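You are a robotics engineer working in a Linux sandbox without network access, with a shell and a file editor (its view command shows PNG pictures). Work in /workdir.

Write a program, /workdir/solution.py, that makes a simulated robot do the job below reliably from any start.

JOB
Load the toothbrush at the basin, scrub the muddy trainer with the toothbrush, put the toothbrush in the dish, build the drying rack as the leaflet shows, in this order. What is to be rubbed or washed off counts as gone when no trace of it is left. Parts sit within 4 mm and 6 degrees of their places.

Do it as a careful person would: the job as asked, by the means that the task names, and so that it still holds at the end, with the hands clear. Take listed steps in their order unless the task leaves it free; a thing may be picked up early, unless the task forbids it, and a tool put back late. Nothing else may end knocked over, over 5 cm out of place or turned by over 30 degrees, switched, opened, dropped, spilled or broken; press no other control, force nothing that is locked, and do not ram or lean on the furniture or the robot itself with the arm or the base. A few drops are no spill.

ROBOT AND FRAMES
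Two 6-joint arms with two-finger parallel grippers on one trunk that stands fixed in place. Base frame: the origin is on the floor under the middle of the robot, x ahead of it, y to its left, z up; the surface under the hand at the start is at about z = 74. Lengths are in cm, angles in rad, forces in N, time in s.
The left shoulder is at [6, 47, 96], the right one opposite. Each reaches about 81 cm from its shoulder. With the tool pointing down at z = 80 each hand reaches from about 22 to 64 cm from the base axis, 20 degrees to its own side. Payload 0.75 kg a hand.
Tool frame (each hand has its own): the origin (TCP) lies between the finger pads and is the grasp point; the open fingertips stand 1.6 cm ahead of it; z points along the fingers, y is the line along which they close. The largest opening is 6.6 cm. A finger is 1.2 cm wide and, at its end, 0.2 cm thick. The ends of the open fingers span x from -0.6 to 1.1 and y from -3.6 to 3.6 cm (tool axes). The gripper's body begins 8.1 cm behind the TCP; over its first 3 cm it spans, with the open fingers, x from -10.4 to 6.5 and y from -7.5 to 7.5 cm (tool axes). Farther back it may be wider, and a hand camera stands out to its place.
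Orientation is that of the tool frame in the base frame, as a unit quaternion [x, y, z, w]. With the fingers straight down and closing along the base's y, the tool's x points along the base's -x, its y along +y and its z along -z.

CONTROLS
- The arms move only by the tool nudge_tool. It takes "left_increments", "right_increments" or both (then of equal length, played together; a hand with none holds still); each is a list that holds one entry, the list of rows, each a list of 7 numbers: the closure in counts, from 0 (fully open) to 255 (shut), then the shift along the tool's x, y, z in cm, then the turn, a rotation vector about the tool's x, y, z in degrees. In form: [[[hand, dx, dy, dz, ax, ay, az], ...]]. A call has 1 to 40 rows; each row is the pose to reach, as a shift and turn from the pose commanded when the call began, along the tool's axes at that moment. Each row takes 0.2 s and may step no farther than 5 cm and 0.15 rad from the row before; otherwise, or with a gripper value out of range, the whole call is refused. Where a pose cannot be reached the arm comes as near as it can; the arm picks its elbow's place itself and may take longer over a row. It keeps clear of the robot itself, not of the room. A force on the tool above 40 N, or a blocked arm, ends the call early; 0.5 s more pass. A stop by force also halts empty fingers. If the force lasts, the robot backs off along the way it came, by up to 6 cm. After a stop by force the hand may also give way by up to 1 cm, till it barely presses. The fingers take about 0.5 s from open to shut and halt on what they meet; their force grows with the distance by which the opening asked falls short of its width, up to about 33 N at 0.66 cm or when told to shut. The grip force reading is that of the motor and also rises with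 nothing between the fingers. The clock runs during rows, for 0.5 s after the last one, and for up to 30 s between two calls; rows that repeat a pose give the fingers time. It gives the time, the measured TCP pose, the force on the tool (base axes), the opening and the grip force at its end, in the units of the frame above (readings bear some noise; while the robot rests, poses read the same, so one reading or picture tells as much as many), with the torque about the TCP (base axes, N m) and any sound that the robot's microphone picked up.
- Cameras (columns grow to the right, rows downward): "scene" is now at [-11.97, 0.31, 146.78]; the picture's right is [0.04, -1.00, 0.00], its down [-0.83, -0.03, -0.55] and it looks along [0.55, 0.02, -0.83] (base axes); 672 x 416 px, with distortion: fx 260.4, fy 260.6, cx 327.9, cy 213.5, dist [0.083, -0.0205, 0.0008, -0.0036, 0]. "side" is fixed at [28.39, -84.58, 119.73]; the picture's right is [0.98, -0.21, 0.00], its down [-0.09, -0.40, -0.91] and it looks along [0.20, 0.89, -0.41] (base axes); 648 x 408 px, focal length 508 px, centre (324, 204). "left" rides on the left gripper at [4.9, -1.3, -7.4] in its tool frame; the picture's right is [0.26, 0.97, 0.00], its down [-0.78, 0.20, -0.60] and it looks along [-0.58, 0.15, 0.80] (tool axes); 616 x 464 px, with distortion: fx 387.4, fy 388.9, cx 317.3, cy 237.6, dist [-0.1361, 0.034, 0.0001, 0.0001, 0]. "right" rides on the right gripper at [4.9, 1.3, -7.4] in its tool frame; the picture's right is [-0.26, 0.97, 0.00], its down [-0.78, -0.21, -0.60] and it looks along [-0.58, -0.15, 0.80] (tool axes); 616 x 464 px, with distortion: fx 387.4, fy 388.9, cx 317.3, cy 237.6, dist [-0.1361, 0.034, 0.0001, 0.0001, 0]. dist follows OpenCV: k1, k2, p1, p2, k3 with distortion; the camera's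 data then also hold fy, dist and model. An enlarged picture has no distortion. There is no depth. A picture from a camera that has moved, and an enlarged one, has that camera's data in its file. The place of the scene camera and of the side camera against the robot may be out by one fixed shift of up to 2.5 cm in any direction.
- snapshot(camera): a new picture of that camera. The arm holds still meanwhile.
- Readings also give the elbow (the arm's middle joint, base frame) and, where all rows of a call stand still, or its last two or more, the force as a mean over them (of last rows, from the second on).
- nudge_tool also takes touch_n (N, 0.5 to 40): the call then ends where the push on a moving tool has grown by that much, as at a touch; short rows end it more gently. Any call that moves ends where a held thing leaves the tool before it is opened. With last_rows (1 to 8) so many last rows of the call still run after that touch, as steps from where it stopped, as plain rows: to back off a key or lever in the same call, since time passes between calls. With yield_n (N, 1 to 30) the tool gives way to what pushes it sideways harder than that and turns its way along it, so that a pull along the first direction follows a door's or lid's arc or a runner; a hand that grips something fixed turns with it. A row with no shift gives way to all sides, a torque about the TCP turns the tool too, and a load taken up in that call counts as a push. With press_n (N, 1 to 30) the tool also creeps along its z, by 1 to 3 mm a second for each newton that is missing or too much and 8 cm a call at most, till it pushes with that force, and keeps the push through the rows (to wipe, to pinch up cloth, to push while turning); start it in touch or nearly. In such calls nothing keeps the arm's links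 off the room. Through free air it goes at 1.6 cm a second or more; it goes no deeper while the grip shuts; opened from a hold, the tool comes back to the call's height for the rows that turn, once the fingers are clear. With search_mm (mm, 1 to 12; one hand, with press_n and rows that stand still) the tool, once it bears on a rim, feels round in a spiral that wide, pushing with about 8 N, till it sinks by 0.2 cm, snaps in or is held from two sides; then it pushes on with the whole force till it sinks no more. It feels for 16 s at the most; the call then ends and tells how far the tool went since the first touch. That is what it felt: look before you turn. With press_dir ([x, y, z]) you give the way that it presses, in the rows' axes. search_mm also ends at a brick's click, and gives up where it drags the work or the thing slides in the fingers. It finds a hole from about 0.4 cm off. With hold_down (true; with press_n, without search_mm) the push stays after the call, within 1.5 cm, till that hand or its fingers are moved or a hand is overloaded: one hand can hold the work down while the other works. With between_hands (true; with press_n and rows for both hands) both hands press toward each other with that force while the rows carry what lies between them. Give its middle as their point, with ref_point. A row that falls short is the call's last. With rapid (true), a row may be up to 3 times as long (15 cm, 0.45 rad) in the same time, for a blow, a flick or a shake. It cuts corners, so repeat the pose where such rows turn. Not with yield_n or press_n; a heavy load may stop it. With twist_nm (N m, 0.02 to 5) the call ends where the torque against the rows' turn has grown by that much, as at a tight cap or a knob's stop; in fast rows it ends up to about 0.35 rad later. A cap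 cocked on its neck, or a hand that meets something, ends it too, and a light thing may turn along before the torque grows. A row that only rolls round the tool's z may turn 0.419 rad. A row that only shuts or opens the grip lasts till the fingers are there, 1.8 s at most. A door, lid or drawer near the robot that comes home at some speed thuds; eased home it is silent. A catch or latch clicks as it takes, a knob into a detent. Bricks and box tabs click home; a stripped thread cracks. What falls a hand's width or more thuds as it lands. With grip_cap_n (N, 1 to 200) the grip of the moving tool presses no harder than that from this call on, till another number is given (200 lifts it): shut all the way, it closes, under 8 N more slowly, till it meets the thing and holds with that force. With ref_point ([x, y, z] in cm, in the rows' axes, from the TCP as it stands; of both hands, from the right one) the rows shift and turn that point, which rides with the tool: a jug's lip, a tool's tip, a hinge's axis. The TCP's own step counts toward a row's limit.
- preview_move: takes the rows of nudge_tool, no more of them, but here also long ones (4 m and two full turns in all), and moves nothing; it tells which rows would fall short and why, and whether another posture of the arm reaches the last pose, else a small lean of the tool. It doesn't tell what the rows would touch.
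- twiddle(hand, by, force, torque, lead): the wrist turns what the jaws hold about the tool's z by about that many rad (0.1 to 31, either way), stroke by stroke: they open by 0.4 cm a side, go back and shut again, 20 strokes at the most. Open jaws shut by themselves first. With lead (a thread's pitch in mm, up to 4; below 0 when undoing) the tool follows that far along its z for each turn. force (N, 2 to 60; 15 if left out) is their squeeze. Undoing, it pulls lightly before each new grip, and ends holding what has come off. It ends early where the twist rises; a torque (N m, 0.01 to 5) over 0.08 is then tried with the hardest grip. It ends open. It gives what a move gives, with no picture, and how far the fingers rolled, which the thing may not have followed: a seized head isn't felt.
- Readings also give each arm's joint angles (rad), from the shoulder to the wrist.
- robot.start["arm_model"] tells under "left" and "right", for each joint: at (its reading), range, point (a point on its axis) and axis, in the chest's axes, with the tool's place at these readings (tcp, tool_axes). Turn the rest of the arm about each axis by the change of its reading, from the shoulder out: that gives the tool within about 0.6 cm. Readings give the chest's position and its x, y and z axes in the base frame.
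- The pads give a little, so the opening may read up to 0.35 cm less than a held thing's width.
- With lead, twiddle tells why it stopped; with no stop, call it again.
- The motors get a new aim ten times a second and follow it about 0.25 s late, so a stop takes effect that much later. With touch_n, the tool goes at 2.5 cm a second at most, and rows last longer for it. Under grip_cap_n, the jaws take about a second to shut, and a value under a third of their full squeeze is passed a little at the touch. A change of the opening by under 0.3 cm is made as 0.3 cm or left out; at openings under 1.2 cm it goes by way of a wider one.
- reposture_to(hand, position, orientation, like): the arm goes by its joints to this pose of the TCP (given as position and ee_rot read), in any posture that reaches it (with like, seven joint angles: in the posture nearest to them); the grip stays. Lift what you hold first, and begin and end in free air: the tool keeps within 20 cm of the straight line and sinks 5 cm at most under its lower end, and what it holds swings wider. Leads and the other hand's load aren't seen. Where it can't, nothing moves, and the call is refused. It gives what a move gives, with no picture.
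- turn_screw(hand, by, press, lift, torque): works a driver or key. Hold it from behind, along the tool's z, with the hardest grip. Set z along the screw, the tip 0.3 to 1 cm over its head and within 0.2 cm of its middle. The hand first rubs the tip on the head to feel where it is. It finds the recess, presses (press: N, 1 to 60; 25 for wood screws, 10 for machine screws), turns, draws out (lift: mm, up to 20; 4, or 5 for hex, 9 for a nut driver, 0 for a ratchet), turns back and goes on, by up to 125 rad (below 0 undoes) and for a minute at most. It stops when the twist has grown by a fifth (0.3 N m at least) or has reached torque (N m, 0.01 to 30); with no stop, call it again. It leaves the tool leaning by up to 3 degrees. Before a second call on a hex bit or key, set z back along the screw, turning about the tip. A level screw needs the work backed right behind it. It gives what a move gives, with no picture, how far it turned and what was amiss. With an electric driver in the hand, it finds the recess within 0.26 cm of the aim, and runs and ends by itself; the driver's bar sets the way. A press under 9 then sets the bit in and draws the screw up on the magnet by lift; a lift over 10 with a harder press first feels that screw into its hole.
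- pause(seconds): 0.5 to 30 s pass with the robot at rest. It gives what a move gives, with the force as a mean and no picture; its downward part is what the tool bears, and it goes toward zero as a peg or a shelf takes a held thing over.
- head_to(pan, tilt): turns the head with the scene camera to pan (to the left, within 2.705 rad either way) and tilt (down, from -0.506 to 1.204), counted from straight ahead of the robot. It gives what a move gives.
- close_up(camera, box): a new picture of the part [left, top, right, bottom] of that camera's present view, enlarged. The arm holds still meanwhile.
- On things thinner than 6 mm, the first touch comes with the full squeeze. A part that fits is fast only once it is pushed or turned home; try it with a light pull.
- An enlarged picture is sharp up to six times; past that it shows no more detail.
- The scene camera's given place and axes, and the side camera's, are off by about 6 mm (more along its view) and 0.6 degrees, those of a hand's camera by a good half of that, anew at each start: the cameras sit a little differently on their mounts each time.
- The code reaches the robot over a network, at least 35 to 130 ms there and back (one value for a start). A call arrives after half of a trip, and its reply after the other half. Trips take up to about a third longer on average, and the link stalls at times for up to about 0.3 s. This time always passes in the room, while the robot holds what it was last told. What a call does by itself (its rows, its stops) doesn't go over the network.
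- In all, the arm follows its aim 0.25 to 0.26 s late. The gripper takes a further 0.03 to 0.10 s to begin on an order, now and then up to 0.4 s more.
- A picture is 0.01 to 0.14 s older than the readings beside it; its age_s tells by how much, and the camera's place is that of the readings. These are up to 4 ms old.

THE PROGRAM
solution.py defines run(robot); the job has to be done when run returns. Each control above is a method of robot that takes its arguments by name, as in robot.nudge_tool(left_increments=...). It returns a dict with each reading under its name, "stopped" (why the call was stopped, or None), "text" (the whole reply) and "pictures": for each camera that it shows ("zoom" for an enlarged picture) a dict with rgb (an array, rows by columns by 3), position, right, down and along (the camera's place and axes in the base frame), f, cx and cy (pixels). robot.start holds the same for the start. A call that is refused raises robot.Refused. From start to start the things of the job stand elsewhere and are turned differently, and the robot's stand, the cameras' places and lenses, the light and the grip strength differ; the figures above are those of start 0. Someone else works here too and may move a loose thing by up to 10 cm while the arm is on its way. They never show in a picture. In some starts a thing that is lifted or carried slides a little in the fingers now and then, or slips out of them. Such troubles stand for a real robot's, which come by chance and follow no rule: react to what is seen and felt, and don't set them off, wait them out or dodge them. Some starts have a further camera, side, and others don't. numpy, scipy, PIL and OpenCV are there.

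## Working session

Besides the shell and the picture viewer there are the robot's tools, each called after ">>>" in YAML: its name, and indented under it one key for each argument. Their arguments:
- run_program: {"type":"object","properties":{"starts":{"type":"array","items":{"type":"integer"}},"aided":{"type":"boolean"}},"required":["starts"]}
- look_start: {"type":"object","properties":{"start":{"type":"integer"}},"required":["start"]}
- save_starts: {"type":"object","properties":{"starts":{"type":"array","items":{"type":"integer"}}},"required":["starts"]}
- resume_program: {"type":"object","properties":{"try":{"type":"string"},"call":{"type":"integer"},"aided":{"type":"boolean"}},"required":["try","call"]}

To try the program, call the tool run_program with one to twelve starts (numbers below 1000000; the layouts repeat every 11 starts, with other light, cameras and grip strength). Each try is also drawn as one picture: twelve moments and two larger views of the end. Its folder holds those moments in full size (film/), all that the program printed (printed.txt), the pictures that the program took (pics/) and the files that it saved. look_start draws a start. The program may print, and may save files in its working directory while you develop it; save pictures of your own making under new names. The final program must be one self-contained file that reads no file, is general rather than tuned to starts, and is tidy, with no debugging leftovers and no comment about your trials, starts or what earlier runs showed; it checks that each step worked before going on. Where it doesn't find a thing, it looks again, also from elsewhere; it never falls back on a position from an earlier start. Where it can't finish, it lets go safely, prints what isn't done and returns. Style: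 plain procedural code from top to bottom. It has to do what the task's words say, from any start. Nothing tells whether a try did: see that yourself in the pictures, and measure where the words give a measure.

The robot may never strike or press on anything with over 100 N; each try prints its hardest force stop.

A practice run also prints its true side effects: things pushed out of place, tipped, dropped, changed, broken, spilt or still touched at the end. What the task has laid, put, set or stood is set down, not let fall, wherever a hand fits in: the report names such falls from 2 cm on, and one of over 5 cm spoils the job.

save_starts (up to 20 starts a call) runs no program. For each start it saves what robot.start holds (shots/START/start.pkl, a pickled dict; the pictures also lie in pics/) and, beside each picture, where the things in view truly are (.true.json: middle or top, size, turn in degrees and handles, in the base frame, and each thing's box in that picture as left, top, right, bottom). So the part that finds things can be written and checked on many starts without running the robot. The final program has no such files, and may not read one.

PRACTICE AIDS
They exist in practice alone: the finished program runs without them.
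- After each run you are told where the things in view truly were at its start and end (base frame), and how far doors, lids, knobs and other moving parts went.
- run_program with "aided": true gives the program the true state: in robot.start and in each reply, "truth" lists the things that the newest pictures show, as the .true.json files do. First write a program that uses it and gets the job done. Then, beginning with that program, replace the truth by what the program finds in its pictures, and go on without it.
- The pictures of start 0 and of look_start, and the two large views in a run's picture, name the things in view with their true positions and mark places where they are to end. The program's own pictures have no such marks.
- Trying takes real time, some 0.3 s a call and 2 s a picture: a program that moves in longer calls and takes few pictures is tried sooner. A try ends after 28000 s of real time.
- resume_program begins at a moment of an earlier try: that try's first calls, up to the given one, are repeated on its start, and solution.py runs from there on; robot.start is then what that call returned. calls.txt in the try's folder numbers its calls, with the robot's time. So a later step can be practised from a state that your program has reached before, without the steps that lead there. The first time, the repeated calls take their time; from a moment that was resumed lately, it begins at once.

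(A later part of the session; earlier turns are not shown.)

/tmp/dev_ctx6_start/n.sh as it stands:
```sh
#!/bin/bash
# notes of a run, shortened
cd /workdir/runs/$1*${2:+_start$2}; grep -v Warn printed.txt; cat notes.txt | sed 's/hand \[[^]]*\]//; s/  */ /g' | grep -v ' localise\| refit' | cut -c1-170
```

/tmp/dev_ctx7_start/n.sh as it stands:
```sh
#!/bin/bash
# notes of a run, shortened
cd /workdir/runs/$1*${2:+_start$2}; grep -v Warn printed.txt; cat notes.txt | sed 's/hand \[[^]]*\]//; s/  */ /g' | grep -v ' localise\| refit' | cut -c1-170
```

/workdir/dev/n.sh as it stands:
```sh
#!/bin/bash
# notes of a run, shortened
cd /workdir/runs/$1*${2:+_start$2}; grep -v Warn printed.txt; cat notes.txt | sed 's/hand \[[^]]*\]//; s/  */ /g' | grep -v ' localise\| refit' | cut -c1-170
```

>>> run_program:
  starts: [38,39,40,41,42,43,44,45,46,47,48,49]
  aided: true

```text
start 38: the program ran to its end; ended at 724 s after 509 calls; force stops 0; side effects: none; picture: runs/036_start38/film.png
truly, at the start (base frame, cm): toothbrush middle [52.9, 36.1, 76.0], turned -17.0 degrees; basin middle [72.7, 20.8, 77.0], turned -34.0 degrees; muddy trainer middle [32.5, 14.2, 79.3], turned 0.0 degrees; dish top [31.5, 37.5, 74.4], turned -90.0 degrees; rack tray middle [35.2, -10.9, 75.4], turned -87.0 degrees; side frame middle [61.4, -0.7, 74.6], turned 99.0 degrees; cross rail middle [35.4, -29.5, 74.9], turned 0.0 degrees; side frame middle [62.8, -21.1, 74.6], turned 86.0 degrees; cross rail middle [40.2, -35.6, 74.9], turned 5.0 degrees; washed trainer middle [36.4, 25.6, 79.3], turned 1.0 degrees; left washed insole middle [42.0, -45.7, 75.8], turned 8.0 degrees; right washed insole middle [43.6, -57.4, 75.8], turned 8.0 degrees; insole ball middle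 [50.9, -44.6, 75.8], turned to -0.0 degrees (shut -50.0, open 65.0); insole toe middle [56.2, -44.2, 75.8], turned to 0.0 degrees (shut -50.0, open 65.0); insole rest middle [49.2, -50.7, 74.8], turned -82.0 degrees; dish middle [31.5, 37.5, 74.8], turned -90.0 degrees
truly, at the end (base frame, cm): toothbrush middle [31.7, 37.4, 74.9], turned 0.0 degrees; basin middle [72.7, 20.8, 77.0], turned -34.0 degrees; muddy trainer middle [35.5, -16.3, 80.2], turned 3.0 degrees; dish top [31.5, 37.5, 74.4], turned -90.0 degrees; rack tray middle [35.2, -10.9, 75.4], turned -87.0 degrees; side frame middle [34.6, 2.3, 82.6], turned 93.0 degrees; cross rail middle [41.2, -10.6, 90.2], turned -87.0 degrees; side frame middle [35.8, -24.1, 82.6], turned -87.0 degrees; cross rail middle [29.3, -11.2, 90.2], turned 93.0 degrees; washed trainer middle [34.8, -5.1, 80.2], turned 3.0 degrees; left washed insole middle [30.1, -5.3, 91.0], turned 3.0 degrees; right washed insole middle [30.6, -16.8, 91.0], turned 3.0 degrees; insole rest middle [49.2, -50.6, 74.8], turned -82.0 degrees; dish middle [31.5, 37.5, 74.8], turned -90.0 degrees
truly, parts that move: insole ball turns from -50 (shut) to 65 (open) degrees: -0 at the start, -14.8 to 4.5 on the way, -14.6 at the end; insole toe turns from -50 (shut) to 65 (open) degrees: 0 at the start, -3.5 to 0.4 on the way, -3.2 at the end; insole ball turns from -50 (shut) to 65 (open) degrees: -0 at the start, -0 to -0 on the way, -0 at the end; insole ball turns from -50 (shut) to 65 (open) degrees: -0 at the start, -0 to 1.1 on the way, 1.1 at the end; insole toe turns from -50 (shut) to 65 (open) degrees: 0 at the start, 0 to 0 on the way, 0 at the end; insole toe turns from -50 (shut) to 65 (open) degrees: 0 at the start, 0 to 0 on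 the way, 0 at the end; insole ball turns from -50 (shut) to 65 (open) degrees: -14.6 at the start, -14.6 to -14.6 on the way, -14.6 at the end; insole ball turns from -50 (shut) to 65 (open) degrees: -14.8 at the start, -14.8 to -14.8 on the way, -14.8 at the end
All done.

start 39: the program crashed; ended at 313 s after 191 calls; force stops 0; side effects: none; picture: runs/036_start39/film.png
truly, at the start (base frame, cm): toothbrush middle [63.8, 50.6, 76.0], turned -22.0 degrees; basin middle [77.2, 32.4, 77.0], turned 102.0 degrees; muddy trainer middle [39.1, 29.2, 79.3], turned 1.0 degrees; dish top [35.5, 55.1, 74.4], turned -97.0 degrees; rack tray middle [39.4, 6.2, 75.4], turned -88.0 degrees; side frame middle [66.6, 12.4, 74.6], turned 90.0 degrees; cross rail middle [38.1, -13.6, 74.9], turned 0.0 degrees; side frame middle [66.4, -7.9, 74.6], turned 99.0 degrees; cross rail middle [38.4, -19.8, 74.9], turned -1.0 degrees; washed trainer middle [38.5, 40.8, 79.3], turned 0.0 degrees; left washed insole middle [44.4, -28.7, 75.8], turned -32.0 degrees; right washed insole middle [38.2, -38.7, 75.8], turned -32.0 degrees; insole ball middle [52.0, -33.6, 75.8], turned to -0.0 degrees (shut -50.0, open 65.0); dish middle [35.5, 55.1, 74.8], turned -97.0 degrees; insole rest middle [46.8, -37.2, 74.8], turned -122.0 degrees
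truly, at the end (base frame, cm): toothbrush middle [35.5, 55.1, 74.9], turned 173.0 degrees; basin middle [77.2, 32.4, 77.0], turned 102.0 degrees; muddy trainer middle [45.9, 31.3, 79.3], turned 0.0 degrees; dish top [35.5, 55.1, 74.4], turned -97.0 degrees; rack tray middle [39.4, 6.2, 75.4], turned -88.0 degrees; side frame middle [66.6, 12.4, 74.6], turned 90.0 degrees; cross rail middle [38.1, -13.6, 74.9], turned 0.0 degrees; side frame middle [66.4, -7.9, 74.6], turned 99.0 degrees; cross rail middle [38.4, -19.8, 74.9], turned -1.0 degrees; washed trainer middle [38.5, 40.8, 79.3], turned 0.0 degrees; left washed insole middle [44.4, -28.7, 75.8], turned -32.0 degrees; right washed insole middle [38.2, -38.7, 75.8], turned -32.0 degrees; dish middle [35.5, 55.1, 74.8], turned -97.0 degrees; insole ball middle [46.0, -43.4, 75.8], turned to -0.0 degrees (shut -50.0, open 65.0); insole toe middle [50.6, -45.9, 75.8], turned to 0.0 degrees (shut -50.0, open 65.0)
truly, parts that move: insole ball turns from -50 (shut) to 65 (open) degrees: -0 at the start, -0 to -0 on the way, -0 at the end; insole toe turns from -50 (shut) to 65 (open) degrees: 0 at the start, 0 to 0 on the way, 0 at the end; insole ball turns from -50 (shut) to 65 (open) degrees: -0 at the start, -0 to -0 on the way, -0 at the end; insole ball turns from -50 (shut) to 65 (open) degrees: -0 at the start, -0 to -0 on the way, -0 at the end; insole toe turns from -50 (shut) to 65 (open) degrees: 0 at the start, 0 to 0 on the way, 0 at the end; insole toe turns from -50 (shut) to 65 (open) degrees: 0 at the start, 0 to 0 on the way, 0 at the end
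Trying again: the right trainer isn't seen where it should be
Traceback (most recent call last):
  File "solution.py", line 1921, in run
    do_job(world, undone)
    ~~~~~~^^^^^^^^^^^^^^^
  File "solution.py", line 1912, in do_job
    build(world, order)
    ~~~~~^^^^^^^^^^^^^^
  File "solution.py", line 1881, in build
    if not persist(world, bring, thing) and not in_place(world, thing):
           ~~~~~~~^^^^^^^^^^^^^^^^^^^^^
  File "solution.py", line 1869, in persist
    if step(world, *arguments):
       ~~~~^^^^^^^^^^^^^^^^^^^
  File "solution.py", line 1829, in bring
    at_hand(world, thing['name'])
    ~~~~~~~^^^^^^^^^^^^^^^^^^^^^^
  File "solution.py", line 1457, in at_hand
    search(world, thing, more)
    ~~~~~~^^^^^^^^^^^^^^^^^^^^
  File "solution.py", line 1411, in search
    for score, T, over in sightings(world, thing, view, [0] + table if flat else (1.5, 5, 9, 16))
                          ~~~~~~~~~^^^^^^^^^^^^^^^^^^^^^^^^^^^^^^^^^^^^^^^^^^^^^^^^^^^^^^^^^^^^^^
  File "solution.py", line 1391, in sightings
    score, T = spot(plan, left, dict(thing, lying=raised(thing['lying'], lift)))
               ~~~~^^^^^^^^^^^^^^^^^^^^^^^^^^^^^^^^^^^^^^^^^^^^^^^^^^^^^^^^^^^^^
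  File "solution.py", line 745, in spot
    found = [match(rough, small, thing, pose([*near, TABLE], rz(yaw * DEG)) @ thing['lying'], reach)
             ~~~~~^^^^^^^^^^^^^^^^^^^^^^^^^^^^^^^^^^^^^^^^^^^^^^^^^^^^^^^^^^^^^^^^^^^^^^^^^^^^^^^^^^
  File "solution.py", line 723, in match
    window = dict(plan, centre=plan['centre'] - low, valid=np.ones((high - low)[::-1], bool))
                                                           ~~~~~~~^^^^^^^^^^^^^^^^^^^^^^^^^^
numpy._core._exceptions._ArrayMemoryError: Unable to allocate 2.63 TiB for an array with shape (1022582, 2826878) and data type bool

start 40: the program ran to its end; ended at 663 s after 521 calls; force stops 0; side effects: none; picture: runs/036_start40/film.png
truly, at the start (base frame, cm): toothbrush middle [55.1, 45.2, 76.0], turned 5.0 degrees; basin middle [72.6, 29.4, 77.0], turned -94.0 degrees; muddy trainer middle [34.4, 22.2, 79.3], turned -2.0 degrees; dish top [31.3, 47.2, 74.4], turned -93.0 degrees; rack tray middle [34.7, 0.0, 75.4], turned -91.0 degrees; side frame middle [60.6, 8.0, 74.6], turned 101.0 degrees; cross rail middle [36.2, -18.5, 74.9], turned 0.0 degrees; side frame middle [61.5, -16.5, 74.6], turned 86.0 degrees; cross rail middle [35.4, -23.5, 74.9], turned 0.0 degrees; washed trainer middle [40.3, 35.0, 79.3], turned -5.0 degrees; left washed insole middle [29.8, -31.4, 75.8], turned -11.0 degrees; right washed insole middle [27.6, -43.0, 75.8], turned -11.0 degrees; dish middle [31.3, 47.2, 74.8], turned -93.0 degrees; brush rest middle [53.2, 45.0, 75.1], turned -85.0 degrees; insole ball middle [38.7, -33.3, 75.8], turned to -0.0 degrees (shut -50.0, open 65.0)
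truly, at the end (base frame, cm): toothbrush middle [31.3, 47.2, 74.9], turned -3.0 degrees; basin middle [72.6, 29.4, 77.0], turned -94.0 degrees; muddy trainer middle [34.8, -5.7, 80.2], turned -1.0 degrees; dish top [31.3, 47.2, 74.4], turned -93.0 degrees; rack tray middle [34.8, -0.1, 75.4], turned -91.0 degrees; side frame middle [35.1, 13.1, 82.6], turned 89.0 degrees; cross rail middle [40.8, 0.0, 90.2], turned -91.0 degrees; side frame middle [34.5, -13.2, 82.6], turned -91.0 degrees; cross rail middle [28.7, 0.1, 90.2], turned 89.0 degrees; washed trainer middle [34.9, 5.9, 80.2], turned -1.0 degrees; left washed insole middle [30.1, 5.9, 91.0], turned -2.0 degrees; right washed insole middle [30.0, -5.7, 91.0], turned -2.0 degrees; dish middle [31.3, 47.2, 74.8], turned -93.0 degrees; insole rest middle [35.1, -38.5, 74.8], turned -101.0 degrees
truly, parts that move: insole ball turns from -50 (shut) to 65 (open) degrees: -0 at the start, -14.9 to 10.1 on the way, -14.7 at the end; insole toe turns from -50 (shut) to 65 (open) degrees: 0 at the start, -3.7 to 0.4 on the way, -3.3 at the end; insole ball turns from -50 (shut) to 65 (open) degrees: -0 at the start, -0 to -0 on the way, -0 at the end; insole ball turns from -50 (shut) to 65 (open) degrees: -0 at the start, -0 to -0 on the way, -0 at the end; insole toe turns from -50 (shut) to 65 (open) degrees: 0 at the start, 0 to 0 on the way, 0 at the end; insole toe turns from -50 (shut) to 65 (open) degrees: 0 at the start, 0 to 0 on the way, 0 at the end; insole ball turns from -50 (shut) to 65 (open) degrees: -0.4 at the start, -0.4 to -0.4 on the way, -0.4 at the end; insole ball turns from -50 (shut) to 65 (open) degrees: -14.7 at the start, -14.7 to -14.7 on the way, -14.7 at the end
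All done.

start 41: the program ran to its end; ended at 732 s after 548 calls; force stops 0; side effects: none; picture: runs/036_start41/film.png
truly, at the start (base frame, cm): toothbrush middle [62.8, 51.1, 76.0], turned 27.0 degrees; basin middle [76.1, 32.0, 77.0], turned -11.0 degrees; muddy trainer middle [42.5, 28.6, 79.3], turned -3.0 degrees; dish top [35.5, 56.2, 74.4], turned -91.0 degrees; rack tray middle [41.6, 4.0, 75.4], turned -92.0 degrees; side frame middle [67.0, 10.8, 74.6], turned 90.0 degrees; cross rail middle [41.0, -14.0, 74.9], turned 0.0 degrees; side frame middle [66.3, -11.5, 74.6], turned 89.0 degrees; cross rail middle [41.0, -19.0, 74.9], turned 0.0 degrees; washed trainer middle [40.0, 40.5, 79.3], turned 0.0 degrees; left washed insole middle [28.4, -26.7, 75.8], turned -7.0 degrees; right washed insole middle [27.0, -38.4, 75.8], turned -7.0 degrees; insole ball middle [37.4, -28.0, 75.8], turned to -0.0 degrees (shut -50.0, open 65.0); dish middle [35.5, 56.2, 74.8], turned -91.0 degrees; insole toe middle [42.6, -28.9, 75.8], turned to 0.0 degrees (shut -50.0, open 65.0); brush rest middle [61.1, 50.2, 75.1], turned -63.0 degrees
truly, at the end (base frame, cm): toothbrush middle [35.5, 56.3, 74.9], turned 180.0 degrees; basin middle [76.1, 32.0, 77.0], turned -11.0 degrees; muddy trainer middle [41.5, -1.4, 80.2], turned -1.0 degrees; dish top [35.5, 56.2, 74.4], turned -91.0 degrees; rack tray middle [41.6, 4.0, 75.4], turned -92.0 degrees; side frame middle [42.0, 17.2, 82.6], turned 88.0 degrees; cross rail middle [47.6, 3.9, 90.2], turned 88.0 degrees; side frame middle [41.2, -9.2, 82.6], turned -92.0 degrees; cross rail middle [35.6, 4.0, 90.2], turned 88.0 degrees; washed trainer middle [42.0, 9.8, 80.2], turned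 -2.0 degrees; left washed insole middle [37.0, 9.9, 91.0], turned -2.0 degrees; right washed insole middle [36.8, -1.5, 91.0], turned -2.0 degrees; dish middle [35.5, 56.2, 74.8], turned -91.0 degrees
truly, parts that move: insole ball turns from -50 (shut) to 65 (open) degrees: -0 at the start, -14.9 to 14 on the way, -14.7 at the end; insole toe turns from -50 (shut) to 65 (open) degrees: 0 at the start, -3.4 to 0.3 on the way, -3.3 at the end; insole ball turns from -50 (shut) to 65 (open) degrees: -0 at the start, -0 to -0 on the way, -0 at the end; insole ball turns from -50 (shut) to 65 (open) degrees: -0 at the start, -0 to -0 on the way, -0 at the end; insole toe turns from -50 (shut) to 65 (open) degrees: 0 at the start, 0 to 0 on the way, 0 at the end; insole toe turns from -50 (shut) to 65 (open) degrees: 0 at the start, 0 to 0 on the way, 0 at the end; insole ball turns from -50 (shut) to 65 (open) degrees: 0 at the start, 0 to 0 on the way, 0 at the end; insole ball turns from -50 (shut) to 65 (open) degrees: -14.7 at the start, -14.7 to -14.7 on the way, -14.7 at the end
All done.

start 42: the program ran to its end; ended at 835 s after 600 calls; force stops 0; side effects: none; picture: runs/036_start42/film.png
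truly, at the start (base frame, cm): toothbrush middle [55.3, 46.2, 76.0], turned -17.0 degrees; basin middle [62.8, 29.5, 77.0], turned 56.0 degrees; muddy trainer middle [37.2, 22.4, 79.3], turned -3.0 degrees; dish top [30.5, 51.0, 74.4], turned -111.0 degrees; rack tray middle [37.0, -0.4, 75.4], turned -92.0 degrees; side frame middle [64.6, 6.1, 74.6], turned 93.0 degrees; cross rail middle [35.4, -19.7, 74.9], turned -1.0 degrees; side frame middle [62.2, -16.2, 74.6], turned 89.0 degrees; cross rail middle [34.7, -24.6, 74.9], turned 0.0 degrees; washed trainer middle [32.8, 34.3, 79.3], turned 1.0 degrees; left washed insole middle [30.4, -35.0, 75.8], turned -2.0 degrees; right washed insole middle [29.9, -46.8, 75.8], turned -2.0 degrees; insole ball middle [39.5, -35.5, 75.8], turned to -0.0 degrees (shut -50.0, open 65.0); insole toe middle [44.7, -36.0, 75.8], turned to 0.0 degrees (shut -50.0, open 65.0); insole rest middle [36.6, -41.2, 74.8], turned -92.0 degrees; insole ball middle [39.0, -47.0, 75.8], turned to -0.0 degrees (shut -50.0, open 65.0)
truly, at the end (base frame, cm): toothbrush middle [30.3, 51.0, 74.9], turned -20.0 degrees; basin middle [62.8, 29.5, 77.0], turned 56.0 degrees; muddy trainer middle [36.8, -5.9, 80.2], turned -2.0 degrees; dish top [30.5, 51.0, 74.4], turned -111.0 degrees; rack tray middle [37.1, -0.3, 75.4], turned -92.0 degrees; side frame middle [37.6, 12.9, 82.6], turned 88.0 degrees; cross rail middle [43.0, -0.3, 90.2], turned -92.0 degrees; side frame middle [36.6, -13.5, 82.6], turned -92.0 degrees; cross rail middle [31.1, 0.0, 90.2], turned 88.0 degrees; washed trainer middle [37.5, 5.2, 80.2], turned -3.0 degrees; left washed insole middle [32.5, 5.7, 91.0], turned -3.0 degrees; right washed insole middle [32.0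, -5.9, 91.0], turned -2.0 degrees; dish middle [30.5, 51.0, 74.8], turned -111.0 degrees; insole rest middle [36.6, -41.1, 74.8], turned -92.0 degrees
truly, parts that move: insole ball turns from -50 (shut) to 65 (open) degrees: -0 at the start, -0 to -0 on the way, -0 at the end; insole toe turns from -50 (shut) to 65 (open) degrees: 0 at the start, -3.4 to 0 on the way, -3.2 at the end; insole ball turns from -50 (shut) to 65 (open) degrees: -0 at the start, -0 to -0 on the way, -0 at the end; insole ball turns from -50 (shut) to 65 (open) degrees: -0 at the start, -14.8 to 1.2 on the way, -14.7 at the end; insole toe turns from -50 (shut) to 65 (open) degrees: 0 at the start, 0 to 0 on the way, 0 at the end; insole toe turns from -50 (shut) to 65 (open) degrees: 0 at the start, 0 to 0 on the way, 0 at the end; insole ball turns from -50 (shut) to 65 (open) degrees: 2.2 at the start, 2.2 to 2.2 on the way, 2.2 at the end; insole ball turns from -50 (shut) to 65 (open) degrees: -14.7 at the start, -14.7 to -14.7 on the way, -14.7 at the end
All done.

start 43: the program ran to its end; ended at 833 s after 599 calls; force stops 0; side effects: none; picture: runs/036_start43/film.png
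truly, at the start (base frame, cm): toothbrush middle [62.4, 43.5, 76.0], turned -9.0 degrees; basin middle [65.1, 30.2, 77.0], turned 80.0 degrees; muddy trainer middle [36.7, 23.4, 79.3], turned -4.0 degrees; dish top [30.5, 50.5, 74.4], turned -76.0 degrees; rack tray middle [36.2, -0.7, 75.4], turned -87.0 degrees; side frame middle [65.3, 8.4, 74.6], turned 90.0 degrees; cross rail middle [36.0, -19.0, 74.9], turned 0.0 degrees; side frame middle [61.7, -14.4, 74.6], turned 91.0 degrees; cross rail middle [37.8, -26.8, 74.9], turned 0.0 degrees; washed trainer middle [36.8, 35.8, 79.3], turned -1.0 degrees; left washed insole middle [44.5, -34.0, 75.8], turned -6.0 degrees; right washed insole middle [43.3, -45.8, 75.8], turned -6.0 degrees; dish middle [30.5, 50.5, 74.8], turned -76.0 degrees; insole ball middle [53.5, -35.1, 75.8], turned to -0.0 degrees (shut -50.0, open 65.0); brush rest middle [60.5, 43.8, 75.1], turned -99.0 degrees
truly, at the end (base frame, cm): toothbrush middle [30.7, 50.7, 74.9], turned -166.0 degrees; basin middle [65.1, 30.2, 77.0], turned 80.0 degrees; muddy trainer middle [36.7, -6.2, 80.2], turned 3.0 degrees; dish top [30.5, 50.5, 74.4], turned -76.0 degrees; rack tray middle [36.3, -0.9, 75.4], turned -87.0 degrees; side frame middle [35.5, 12.3, 82.6], turned 93.0 degrees; cross rail middle [42.2, -0.4, 90.2], turned 93.0 degrees; side frame middle [37.0, -14.1, 82.6], turned -87.0 degrees; cross rail middle [30.3, -1.3, 90.2], turned 93.0 degrees; washed trainer middle [35.9, 4.6, 80.2], turned 3.0 degrees; left washed insole middle [31.2, 4.7, 91.0], turned 3.0 degrees; right washed insole middle [31.8, -6.9, 91.0], turned 3.0 degrees; dish middle [30.5, 50.5, 74.8], turned -76.0 degrees
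truly, parts that move: insole ball turns from -50 (shut) to 65 (open) degrees: -0 at the start, -14.7 to 11 on the way, -14.5 at the end; insole ball turns from -50 (shut) to 65 (open) degrees: -0 at the start, -0 to -0 on the way, -0 at the end; insole toe turns from -50 (shut) to 65 (open) degrees: 0 at the start, -3.7 to 0.4 on the way, -3.2 at the end; insole ball turns from -50 (shut) to 65 (open) degrees: -0 at the start, -0 to -0 on the way, -0 at the end; insole toe turns from -50 (shut) to 65 (open) degrees: 0 at the start, 0 to 0 on the way, 0 at the end; insole toe turns from -50 (shut) to 65 (open) degrees: 0 at the start, 0 to 0 on the way, 0 at the end; insole ball turns from -50 (shut) to 65 (open) degrees: -0.5 at the start, -0.5 to -0.5 on the way, -0.5 at the end; insole ball turns from -50 (shut) to 65 (open) degrees: -14.7 at the start, -14.7 to -14.7 on the way, -14.7 at the end
Trying again: the fingers don't get round the toothbrush
All done.

start 44: the program ran to its end; ended at 760 s after 563 calls; force stops 0; side effects: none; picture: runs/036_start44/film.png
truly, at the start (base frame, cm): toothbrush middle [51.9, 53.9, 76.0], turned 5.0 degrees; basin middle [67.3, 40.6, 77.0], turned -162.0 degrees; muddy trainer middle [35.5, 33.7, 79.3], turned 3.0 degrees; dish top [34.3, 61.7, 74.4], turned -88.0 degrees; rack tray middle [33.9, 10.9, 75.4], turned -89.0 degrees; side frame middle [63.0, 18.8, 74.6], turned 88.0 degrees; cross rail middle [37.3, -8.7, 74.9], turned -2.0 degrees; side frame middle [61.8, -2.9, 74.6], turned 92.0 degrees; cross rail middle [38.0, -15.4, 74.9], turned 0.0 degrees; washed trainer middle [35.0, 45.5, 79.3], turned 0.0 degrees; left washed insole middle [35.8, -23.7, 75.8], turned 1.0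 degrees; right washed insole middle [36.0, -35.5, 75.8], turned 1.0 degrees; brush rest middle [50.0, 53.7, 75.1], turned -85.0 degrees; dish middle [34.3, 61.7, 74.8], turned -88.0 degrees; insole ball middle [44.9, -23.7, 75.8], turned to -0.0 degrees (shut -50.0, open 65.0); insole toe middle [50.2, -24.0, 75.8], turned to 0.0 degrees (shut -50.0, open 65.0)
truly, at the end (base frame, cm): toothbrush middle [34.2, 61.7, 74.9], turned 2.0 degrees; basin middle [67.3, 40.6, 77.0], turned -162.0 degrees; muddy trainer middle [34.0, 5.3, 80.2], turned 2.0 degrees; dish top [34.3, 61.7, 74.4], turned -88.0 degrees; rack tray middle [33.9, 10.8, 75.4], turned -89.0 degrees; side frame middle [33.6, 24.0, 82.6], turned 92.0 degrees; cross rail middle [39.9, 11.1, 90.2], turned -88.0 degrees; side frame middle [34.3, -2.3, 82.6], turned -89.0 degrees; cross rail middle [27.9, 10.8, 90.2], turned 92.0 degrees; washed trainer middle [33.8, 16.4, 80.2], turned 1.0 degrees; left washed insole middle [28.9, 16.6, 91.0], turned 1.0 degrees; right washed insole middle [29.1, 4.8, 91.0], turned 2.0 degrees; dish middle [34.3, 61.7, 74.8], turned -88.0 degrees; brush rest middle [49.9, 53.7, 75.1], turned -85.0 degrees
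truly, parts that move: insole ball turns from -50 (shut) to 65 (open) degrees: -0 at the start, -14.9 to 2.5 on the way, -14.6 at the end; insole toe turns from -50 (shut) to 65 (open) degrees: 0 at the start, -3.6 to 0.4 on the way, -3.2 at the end; insole ball turns from -50 (shut) to 65 (open) degrees: -0 at the start, -0 to -0 on the way, -0 at the end; insole ball turns from -50 (shut) to 65 (open) degrees: -0 at the start, -0 to -0 on the way, -0 at the end; insole toe turns from -50 (shut) to 65 (open) degrees: 0 at the start, 0 to 0 on the way, 0 at the end; insole toe turns from -50 (shut) to 65 (open) degrees: 0 at the start, 0 to 0 on the way, 0 at the end; insole ball turns from -50 (shut) to 65 (open) degrees: -0.5 at the start, -0.5 to -0.5 on the way, -0.5 at the end; insole ball turns from -50 (shut) to 65 (open) degrees: -14.7 at the start, -14.7 to -14.7 on the way, -14.7 at the end
All done.

start 45: the program ran to its end; ended at 690 s after 531 calls; force stops 0; side effects: none; picture: runs/036_start45/film.png
truly, at the start (base frame, cm): toothbrush middle [58.1, 48.2, 76.0], turned -14.0 degrees; basin middle [71.8, 30.3, 77.0], turned -158.0 degrees; muddy trainer middle [45.7, 23.5, 79.3], turned 5.0 degrees; dish top [34.8, 50.7, 74.4], turned -90.0 degrees; rack tray middle [40.0, -0.5, 75.4], turned -89.0 degrees; side frame middle [64.9, 6.9, 74.6], turned 89.0 degrees; cross rail middle [38.8, -19.5, 74.9], turned -1.0 degrees; side frame middle [66.2, -18.7, 74.6], turned 87.0 degrees; cross rail middle [41.2, -25.3, 74.9], turned 1.0 degrees; washed trainer middle [40.0, 35.5, 79.3], turned 0.0 degrees; left washed insole middle [44.9, -35.8, 75.8], turned 3.0 degrees; right washed insole middle [45.5, -47.6, 75.8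], turned 3.0 degrees; dish middle [34.8, 50.7, 74.8], turned -90.0 degrees; insole ball middle [53.9, -35.5, 75.8], turned to -0.0 degrees (shut -50.0, open 65.0); brush rest middle [56.2, 48.6, 75.1], turned -104.0 degrees
truly, at the end (base frame, cm): toothbrush middle [34.7, 50.7, 74.9], turned 179.0 degrees; basin middle [71.8, 30.3, 77.0], turned -158.0 degrees; muddy trainer middle [40.1, -6.2, 80.2], turned 0.0 degrees; dish top [34.8, 50.7, 74.4], turned -90.0 degrees; rack tray middle [40.0, -0.4, 75.4], turned -90.0 degrees; side frame middle [39.9, 12.8, 82.6], turned 90.0 degrees; cross rail middle [46.0, -0.5, 90.2], turned -89.0 degrees; side frame middle [40.1, -13.6, 82.6], turned -90.0 degrees; cross rail middle [34.0, -0.5, 90.2], turned 90.0 degrees; washed trainer middle [39.9, 5.3, 80.2], turned 1.0 degrees; left washed insole middle [35.1, 5.4, 91.0], turned 0.0 degrees; right washed insole middle [35.3, -6.1, 91.0], turned 0.0 degrees; dish middle [34.8, 50.7, 74.8], turned -90.0 degrees
truly, parts that move: insole ball turns from -50 (shut) to 65 (open) degrees: -0 at the start, -14.9 to 14 on the way, -14.6 at the end; insole toe turns from -50 (shut) to 65 (open) degrees: 0 at the start, -3.8 to 0.1 on the way, -3.2 at the end; insole ball turns from -50 (shut) to 65 (open) degrees: -0 at the start, -0 to -0 on the way, -0 at the end; insole ball turns from -50 (shut) to 65 (open) degrees: -0 at the start, -0 to -0 on the way, -0 at the end; insole toe turns from -50 (shut) to 65 (open) degrees: 0 at the start, 0 to 0 on the way, 0 at the end; insole toe turns from -50 (shut) to 65 (open) degrees: 0 at the start, 0 to 0 on the way, 0 at the end; insole ball turns from -50 (shut) to 65 (open) degrees: 4.6 at the start, 4.6 to 4.6 on the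 way, 4.6 at the end; insole ball turns from -50 (shut) to 65 (open) degrees: -14.7 at the start, -14.7 to -14.7 on the way, -14.7 at the end
All done.

start 46: the program ran to its end; ended at 748 s after 531 calls; force stops 0; side effects: none; picture: runs/036_start46/film.png
truly, at the start (base frame, cm): toothbrush middle [66.1, 49.8, 76.0], turned 18.0 degrees; basin middle [65.3, 29.2, 77.0], turned 82.0 degrees; muddy trainer middle [38.0, 26.1, 79.3], turned -1.0 degrees; dish top [36.4, 51.3, 74.4], turned -89.0 degrees; rack tray middle [42.3, 4.1, 75.4], turned -90.0 degrees; side frame middle [67.7, 9.7, 74.6], turned 97.0 degrees; cross rail middle [40.7, -14.7, 74.9], turned -3.0 degrees; side frame middle [66.3, -11.9, 74.6], turned 89.0 degrees; cross rail middle [40.3, -20.7, 74.9], turned 1.0 degrees; washed trainer middle [38.0, 39.0, 79.3], turned 4.0 degrees; left washed insole middle [37.9, -34.0, 75.8], turned 22.0 degrees; right washed insole middle [42.5, -44.9, 75.8], turned 22.0 degrees; insole ball middle [46.4, -30.7, 75.8], turned to -0.0 degrees (shut -50.0, open 65.0); insole toe middle [51.4, -29.0, 75.8], turned to 0.0 degrees (shut -50.0, open 65.0); dish middle [36.4, 51.3, 74.8], turned -89.0 degrees; insole rest middle [46.2, -37.0, 74.8], turned -68.0 degrees
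truly, at the end (base frame, cm): toothbrush middle [36.3, 51.3, 74.9], turned -179.0 degrees; basin middle [65.3, 29.2, 77.0], turned 82.0 degrees; muddy trainer middle [42.5, -1.6, 80.2], turned 1.0 degrees; dish top [36.3, 51.3, 74.4], turned -89.0 degrees; rack tray middle [42.3, 4.0, 75.4], turned -90.0 degrees; side frame middle [42.3, 17.3, 82.6], turned 90.0 degrees; cross rail middle [48.4, 4.2, 90.2], turned -90.0 degrees; side frame middle [42.5, -9.2, 82.6], turned -90.0 degrees; cross rail middle [36.3, 4.2, 90.2], turned 90.0 degrees; washed trainer middle [42.3, 9.8, 80.2], turned 1.0 degrees; left washed insole middle [37.6, 9.8, 91.0], turned 0.0 degrees; right washed insole middle [37.6, -1.8, 91.0], turned 1.0 degrees; dish middle [36.3, 51.3, 74.8], turned -89.0 degrees
truly, parts that move: insole ball turns from -50 (shut) to 65 (open) degrees: -0 at the start, -14.8 to 11.9 on the way, -13.3 at the end; insole toe turns from -50 (shut) to 65 (open) degrees: 0 at the start, -3.6 to 0.5 on the way, -3.3 at the end; insole toe turns from -50 (shut) to 65 (open) degrees: 0 at the start, 0 to 0 on the way, 0 at the end; insole toe turns from -50 (shut) to 65 (open) degrees: 0 at the start, 0 to 0 on the way, 0 at the end; insole ball turns from -50 (shut) to 65 (open) degrees: -0 at the start, -0 to -0 on the way, -0 at the end; insole ball turns from -50 (shut) to 65 (open) degrees: -0 at the start, -0 to 1 on the way, 1 at the end; insole ball turns from -50 (shut) to 65 (open) degrees: -14.6 at the start, -14.6 to -14.6 on the way, -14.6 at the end; insole ball turns from -50 (shut) to 65 (open) degrees: -14.6 at the start, -14.6 to -14.6 on the way, -14.6 at the end
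All done.

start 47: the program ran to its end; ended at 784 s after 536 calls; force stops 0; side effects: none; picture: runs/036_start47/film.png
truly, at the start (base frame, cm): toothbrush middle [59.8, 50.1, 76.0], turned 4.0 degrees; basin middle [74.9, 34.0, 77.0], turned -52.0 degrees; muddy trainer middle [47.5, 27.0, 79.3], turned 6.0 degrees; dish top [35.9, 53.8, 74.4], turned -79.0 degrees; rack tray middle [43.0, 4.3, 75.4], turned -90.0 degrees; side frame middle [67.1, 10.4, 74.6], turned 88.0 degrees; cross rail middle [38.2, -14.2, 74.9], turned 3.0 degrees; side frame middle [67.0, -9.2, 74.6], turned 90.0 degrees; cross rail middle [42.1, -20.5, 74.9], turned 2.0 degrees; washed trainer middle [40.4, 40.5, 79.3], turned -1.0 degrees; left washed insole middle [33.1, -32.1, 75.8], turned 14.0 degrees; right washed insole middle [36.0, -43.6, 75.8], turned 14.0 degrees; insole ball middle [42.0, -30.1, 75.8], turned to -0.0 degrees (shut -50.0, open 65.0); insole toe middle [47.1, -29.1, 75.8], turned to 0.0 degrees (shut -50.0, open 65.0); insole rest middle [40.8, -36.3, 74.8], turned -76.0 degrees; dish middle [35.9, 53.8, 74.8], turned -79.0 degrees
truly, at the end (base frame, cm): toothbrush middle [35.8, 53.8, 74.9], turned 5.0 degrees; basin middle [74.9, 34.0, 77.0], turned -52.0 degrees; muddy trainer middle [42.8, -1.2, 80.2], turned 0.0 degrees; dish top [35.9, 53.8, 74.4], turned -79.0 degrees; rack tray middle [43.0, 4.4, 75.4], turned -90.0 degrees; side frame middle [43.0, 17.6, 82.6], turned 90.0 degrees; cross rail middle [49.0, 4.5, 90.2], turned 90.0 degrees; side frame middle [43.0, -8.8, 82.6], turned -90.0 degrees; cross rail middle [36.9, 4.4, 90.2], turned 90.0 degrees; washed trainer middle [43.0, 10.2, 80.2], turned 1.0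 degrees; left washed insole middle [38.2, 10.2, 91.0], turned 0.0 degrees; right washed insole middle [38.2, -1.4, 91.0], turned 0.0 degrees; dish middle [35.9, 53.8, 74.8], turned -79.0 degrees; insole rest middle [40.8, -36.3, 74.8], turned -76.0 degrees
truly, parts that move: insole ball turns from -50 (shut) to 65 (open) degrees: -0 at the start, -14.7 to 1.2 on the way, -14.7 at the end; insole toe turns from -50 (shut) to 65 (open) degrees: 0 at the start, -3.6 to 0.3 on the way, -3.2 at the end; insole ball turns from -50 (shut) to 65 (open) degrees: -0 at the start, -0 to -0 on the way, -0 at the end; insole ball turns from -50 (shut) to 65 (open) degrees: -0 at the start, -0 to -0 on the way, -0 at the end; insole toe turns from -50 (shut) to 65 (open) degrees: 0 at the start, 0 to 0 on the way, 0 at the end; insole toe turns from -50 (shut) to 65 (open) degrees: 0 at the start, 0 to 0 on the way, 0 at the end; insole ball turns from -50 (shut) to 65 (open) degrees: 0.6 at the start, 0.6 to 0.6 on the way, 0.6 at the end; insole ball turns from -50 (shut) to 65 (open) degrees: -14.6 at the start, -14.6 to -14.6 on the way, -14.6 at the end
Trying again: the rail1 isn't seen where it should be
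All done.

start 48: the program ran to its end; ended at 763 s after 579 calls; force stops 0; side effects: none; picture: runs/036_start48/film.png
truly, at the start (base frame, cm): toothbrush middle [59.7, 52.5, 76.0], turned -1.0 degrees; basin middle [70.9, 37.2, 77.0], turned 155.0 degrees; muddy trainer middle [32.8, 31.4, 79.3], turned 11.0 degrees; dish top [30.3, 61.6, 74.4], turned -97.0 degrees; rack tray middle [35.5, 5.3, 75.4], turned -89.0 degrees; side frame middle [62.0, 15.4, 74.6], turned 102.0 degrees; cross rail middle [42.3, -45.4, 74.9], turned 172.0 degrees; side frame middle [63.5, -7.1, 74.6], turned 85.0 degrees; cross rail middle [36.3, -14.0, 74.9], turned 0.0 degrees; washed trainer middle [33.9, 45.5, 79.3], turned -1.0 degrees; left washed insole middle [31.4, -21.7, 75.8], turned -1.0 degrees; right washed insole middle [31.2, -33.5, 75.8], turned -1.0 degrees; insole ball middle [40.4, -22.0, 75.8], turned to -0.0 degrees (shut -50.0, open 65.0); insole toe middle [45.7, -22.4, 75.8], turned to 0.0 degrees (shut -50.0, open 65.0); insole rest middle [37.8, -27.7, 74.8], turned -91.0 degrees; insole ball middle [40.3, -33.5, 75.8], turned to -0.0 degrees (shut -50.0, open 65.0)
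truly, at the end (base frame, cm): toothbrush middle [30.3, 61.5, 74.9], turned 173.0 degrees; basin middle [70.9, 37.2, 77.0], turned 155.0 degrees; muddy trainer middle [35.8, -0.2, 80.2], turned 1.0 degrees; dish top [30.3, 61.6, 74.4], turned -97.0 degrees; rack tray middle [35.7, 5.2, 75.4], turned -89.0 degrees; side frame middle [35.4, 18.4, 82.6], turned 91.0 degrees; cross rail middle [29.7, 5.0, 90.2], turned 91.0 degrees; side frame middle [36.0, -8.0, 82.6], turned -89.0 degrees; cross rail middle [41.8, 5.4, 90.2], turned -89.0 degrees; washed trainer middle [35.7, 10.7, 80.2], turned 0.0 degrees; left washed insole middle [30.8, 10.9, 91.0], turned 1.0 degrees; right washed insole middle [31.1, -0.6, 91.0], turned 1.0 degrees; dish middle [30.3, 61.6, 74.8], turned -97.0 degrees
truly, parts that move: insole ball turns from -50 (shut) to 65 (open) degrees: -0 at the start, -0 to -0 on the way, -0 at the end; insole toe turns from -50 (shut) to 65 (open) degrees: 0 at the start, -3.6 to 0.3 on the way, -3.2 at the end; insole ball turns from -50 (shut) to 65 (open) degrees: -0 at the start, -0 to -0 on the way, -0 at the end; insole ball turns from -50 (shut) to 65 (open) degrees: -0 at the start, -15 to 3.2 on the way, -14.6 at the end; insole toe turns from -50 (shut) to 65 (open) degrees: 0 at the start, 0 to 0 on the way, 0 at the end; insole toe turns from -50 (shut) to 65 (open) degrees: 0 at the start, 0 to 0 on the way, 0 at the end; insole ball turns from -50 (shut) to 65 (open) degrees: 1.3 at the start, 1.3 to 1.3 on the way, 1.3 at the end; insole ball turns from -50 (shut) to 65 (open) degrees: -14.5 at the start, -14.5 to -14.5 on the way, -14.5 at the end
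All done.

start 49: the program ran to its end; ended at 660 s after 504 calls; force stops 0; side effects: none; picture: runs/036_start49/film.png
truly, at the start (base frame, cm): toothbrush middle [52.9, 36.1, 76.0], turned -17.0 degrees; basin middle [72.7, 20.8, 77.0], turned -34.0 degrees; muddy trainer middle [32.5, 14.2, 79.3], turned 0.0 degrees; dish top [31.5, 37.5, 74.4], turned -90.0 degrees; rack tray middle [35.2, -10.9, 75.4], turned -87.0 degrees; side frame middle [61.4, -0.7, 74.6], turned 99.0 degrees; cross rail middle [35.4, -29.5, 74.9], turned 0.0 degrees; side frame middle [62.8, -21.1, 74.6], turned 86.0 degrees; cross rail middle [40.2, -35.6, 74.9], turned 5.0 degrees; washed trainer middle [36.4, 25.6, 79.3], turned 1.0 degrees; left washed insole middle [42.0, -45.7, 75.8], turned 8.0 degrees; right washed insole middle [43.6, -57.4, 75.8], turned 8.0 degrees; dish middle [31.5, 37.5, 74.8], turned -90.0 degrees; brush rest middle [51.0, 36.7, 75.1], turned -107.0 degrees
truly, at the end (base frame, cm): toothbrush middle [31.6, 37.6, 74.9], turned 0.0 degrees; basin middle [72.7, 20.8, 77.0], turned -34.0 degrees; muddy trainer middle [35.5, -16.3, 80.2], turned 2.0 degrees; dish top [31.5, 37.5, 74.4], turned -90.0 degrees; rack tray middle [35.2, -10.8, 75.4], turned -87.0 degrees; side frame middle [34.6, 2.4, 82.6], turned 93.0 degrees; cross rail middle [41.1, -10.4, 90.2], turned -87.0 degrees; side frame middle [35.8, -24.0, 82.6], turned -87.0 degrees; cross rail middle [29.2, -11.2, 90.2], turned 93.0 degrees; washed trainer middle [35.0, -5.1, 80.2], turned 3.0 degrees; left washed insole middle [30.1, -5.2, 91.0], turned 2.0 degrees; right washed insole middle [30.7, -16.8, 91.0], turned 3.0 degrees; dish middle [31.5,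 37.5, 74.8], turned -90.0 degrees; insole rest middle [49.2, -50.6, 74.8], turned -82.0 degrees
truly, parts that move: insole ball turns from -50 (shut) to 65 (open) degrees: -0 at the start, -0 to -0 on the way, -0 at the end; insole ball turns from -50 (shut) to 65 (open) degrees: -0 at the start, -0 to -0 on the way, -0 at the end; insole ball turns from -50 (shut) to 65 (open) degrees: -0 at the start, -14.9 to 4.1 on the way, -14.5 at the end; insole toe turns from -50 (shut) to 65 (open) degrees: 0 at the start, -3.8 to 0 on the way, -3.2 at the end; insole toe turns from -50 (shut) to 65 (open) degrees: 0 at the start, 0 to 0 on the way, 0 at the end; insole toe turns from -50 (shut) to 65 (open) degrees: 0 at the start, 0 to 0 on the way, 0 at the end; insole ball turns from -50 (shut) to 65 (open) degrees: 1.3 at the start, 1.3 to 1.3 on the way, 1.3 at the end; insole ball turns from -50 (shut) to 65 (open) degrees: -14.6 at the start, -14.6 to -14.6 on the way, -14.6 at the end
All done.
```

```bash
cd /workdir/dev; python3 score.py 036 | cut -c1-32; cat > scrubs.sh <<'E'
for d in /workdir/runs/$1_*; do s=${d##*start}; echo -n "$s: "; ./n.sh $1 $s | sed -n '/saved w1 /,/saved w2/p' | grep "bare\|mud \|width" | sed 's/^ *[0-9]* //; s/\[ */[/g' | awk '/^bare/{printf "b%s%s ", $2,$3} /^mud/{printf "m%s ", $2} /^width/{printf "| "}'; echo; done
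E
bash scrubs.sh 036
```

```text
036_start38 worst 0.25 n=9 mt(+0
036_start39 worst 44.44 n=9 mt(+
036_start40 worst 0.40 n=9 mt(+0
036_start41 worst 0.31 n=9 mt(+0
036_start42 worst 0.25 n=9 mt(-0
036_start43 worst 0.30 n=9 mt(+0
036_start44 worst 0.17 n=9 mt(-0
036_start45 worst 0.21 n=9 mt(+0
036_start46 worst 0.25 n=9 mt(+0
036_start47 worst 0.20 n=9 mt(-0
036_start48 worst 0.20 n=9 mt(-0
036_start49 worst 0.16 n=9 mt(+0
38: m809 | m817 b0.71[0.64 m697 b0.59[1.54 m225 b0.46[2.75 m0 b0.35[5.62 m0 b0.21[6.05 | m0 b0.75[0.15 m0 
39: m856 | m860 b0.88[0.63 m778 b0.71[0.11 m220 b0.59[0.25 m0 b0.52[1.24 m0 b0.43[0.98 m0 
40: m837 | m830 b0.80[0.15 m769 b0.64[1.76 m278 b0.55[2.54 m0 b0.48[4.52 m0 b0.42[5.08 m0 
41: m863 | m855 b0.90[-0.64 m776 b0.76[0.17 m253 b0.69[0.64 m0 b0.61[1.68 m0 b0.47[1.76 m0 
42: m842 | m841 b0.58[0.1 m766 b0.44[2.82 m286 b0.30[4.83 m0 b0.23[5.9 | m0 b0.52[-0.33 m0 b0.50[1.31 m0 
43: m833 | m831 b0.70[0.71 m729 b0.51[2.13 m240 b0.30[6.57 m0 b-0.03[6.75 | m0 b0.60[-0.3 m0 b0.38[1.54 m0 
44: m853 | m859 b0.72[0.58 m800 b0.51[2.31 m331 b0.34[3.11 m187 b0.21[5.38 | m192 b0.88[0.03 m0 b0.63[4.33 m0 b0.44[5.34 m0 
45: m833 | m827 b0.74[-0.17 m706 b0.67[0.38 m0 b0.64[0.68 m0 b0.59[1.1 m0 
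46: m841 | m853 b0.91[0.81 m707 b0.74[0.55 m0 b0.67[0.33 m0 b0.61[0.23 m0 
47: m834 | m844 b0.77[0.05 m671 b0.61[0.49 m0 b0.52[0.53 m0 b0.45[-1.01 m0 
48: m836 | m840 b0.82[0.6 m776 b0.56[2.7 m325 b0.37[5.28 m185 b0.28[6.12 m0 b0.10[7.37 | m0 b0.67[-0.15 m0 b0.39[3.41 m0 
49: m808 | m806 b0.71[1.96 m730 b0.49[3.94 m222 b0.31[5.48 m0 b0.09[6.98 | m0 b0.66[0.07 m0 b0.42[3.49 m0 
```

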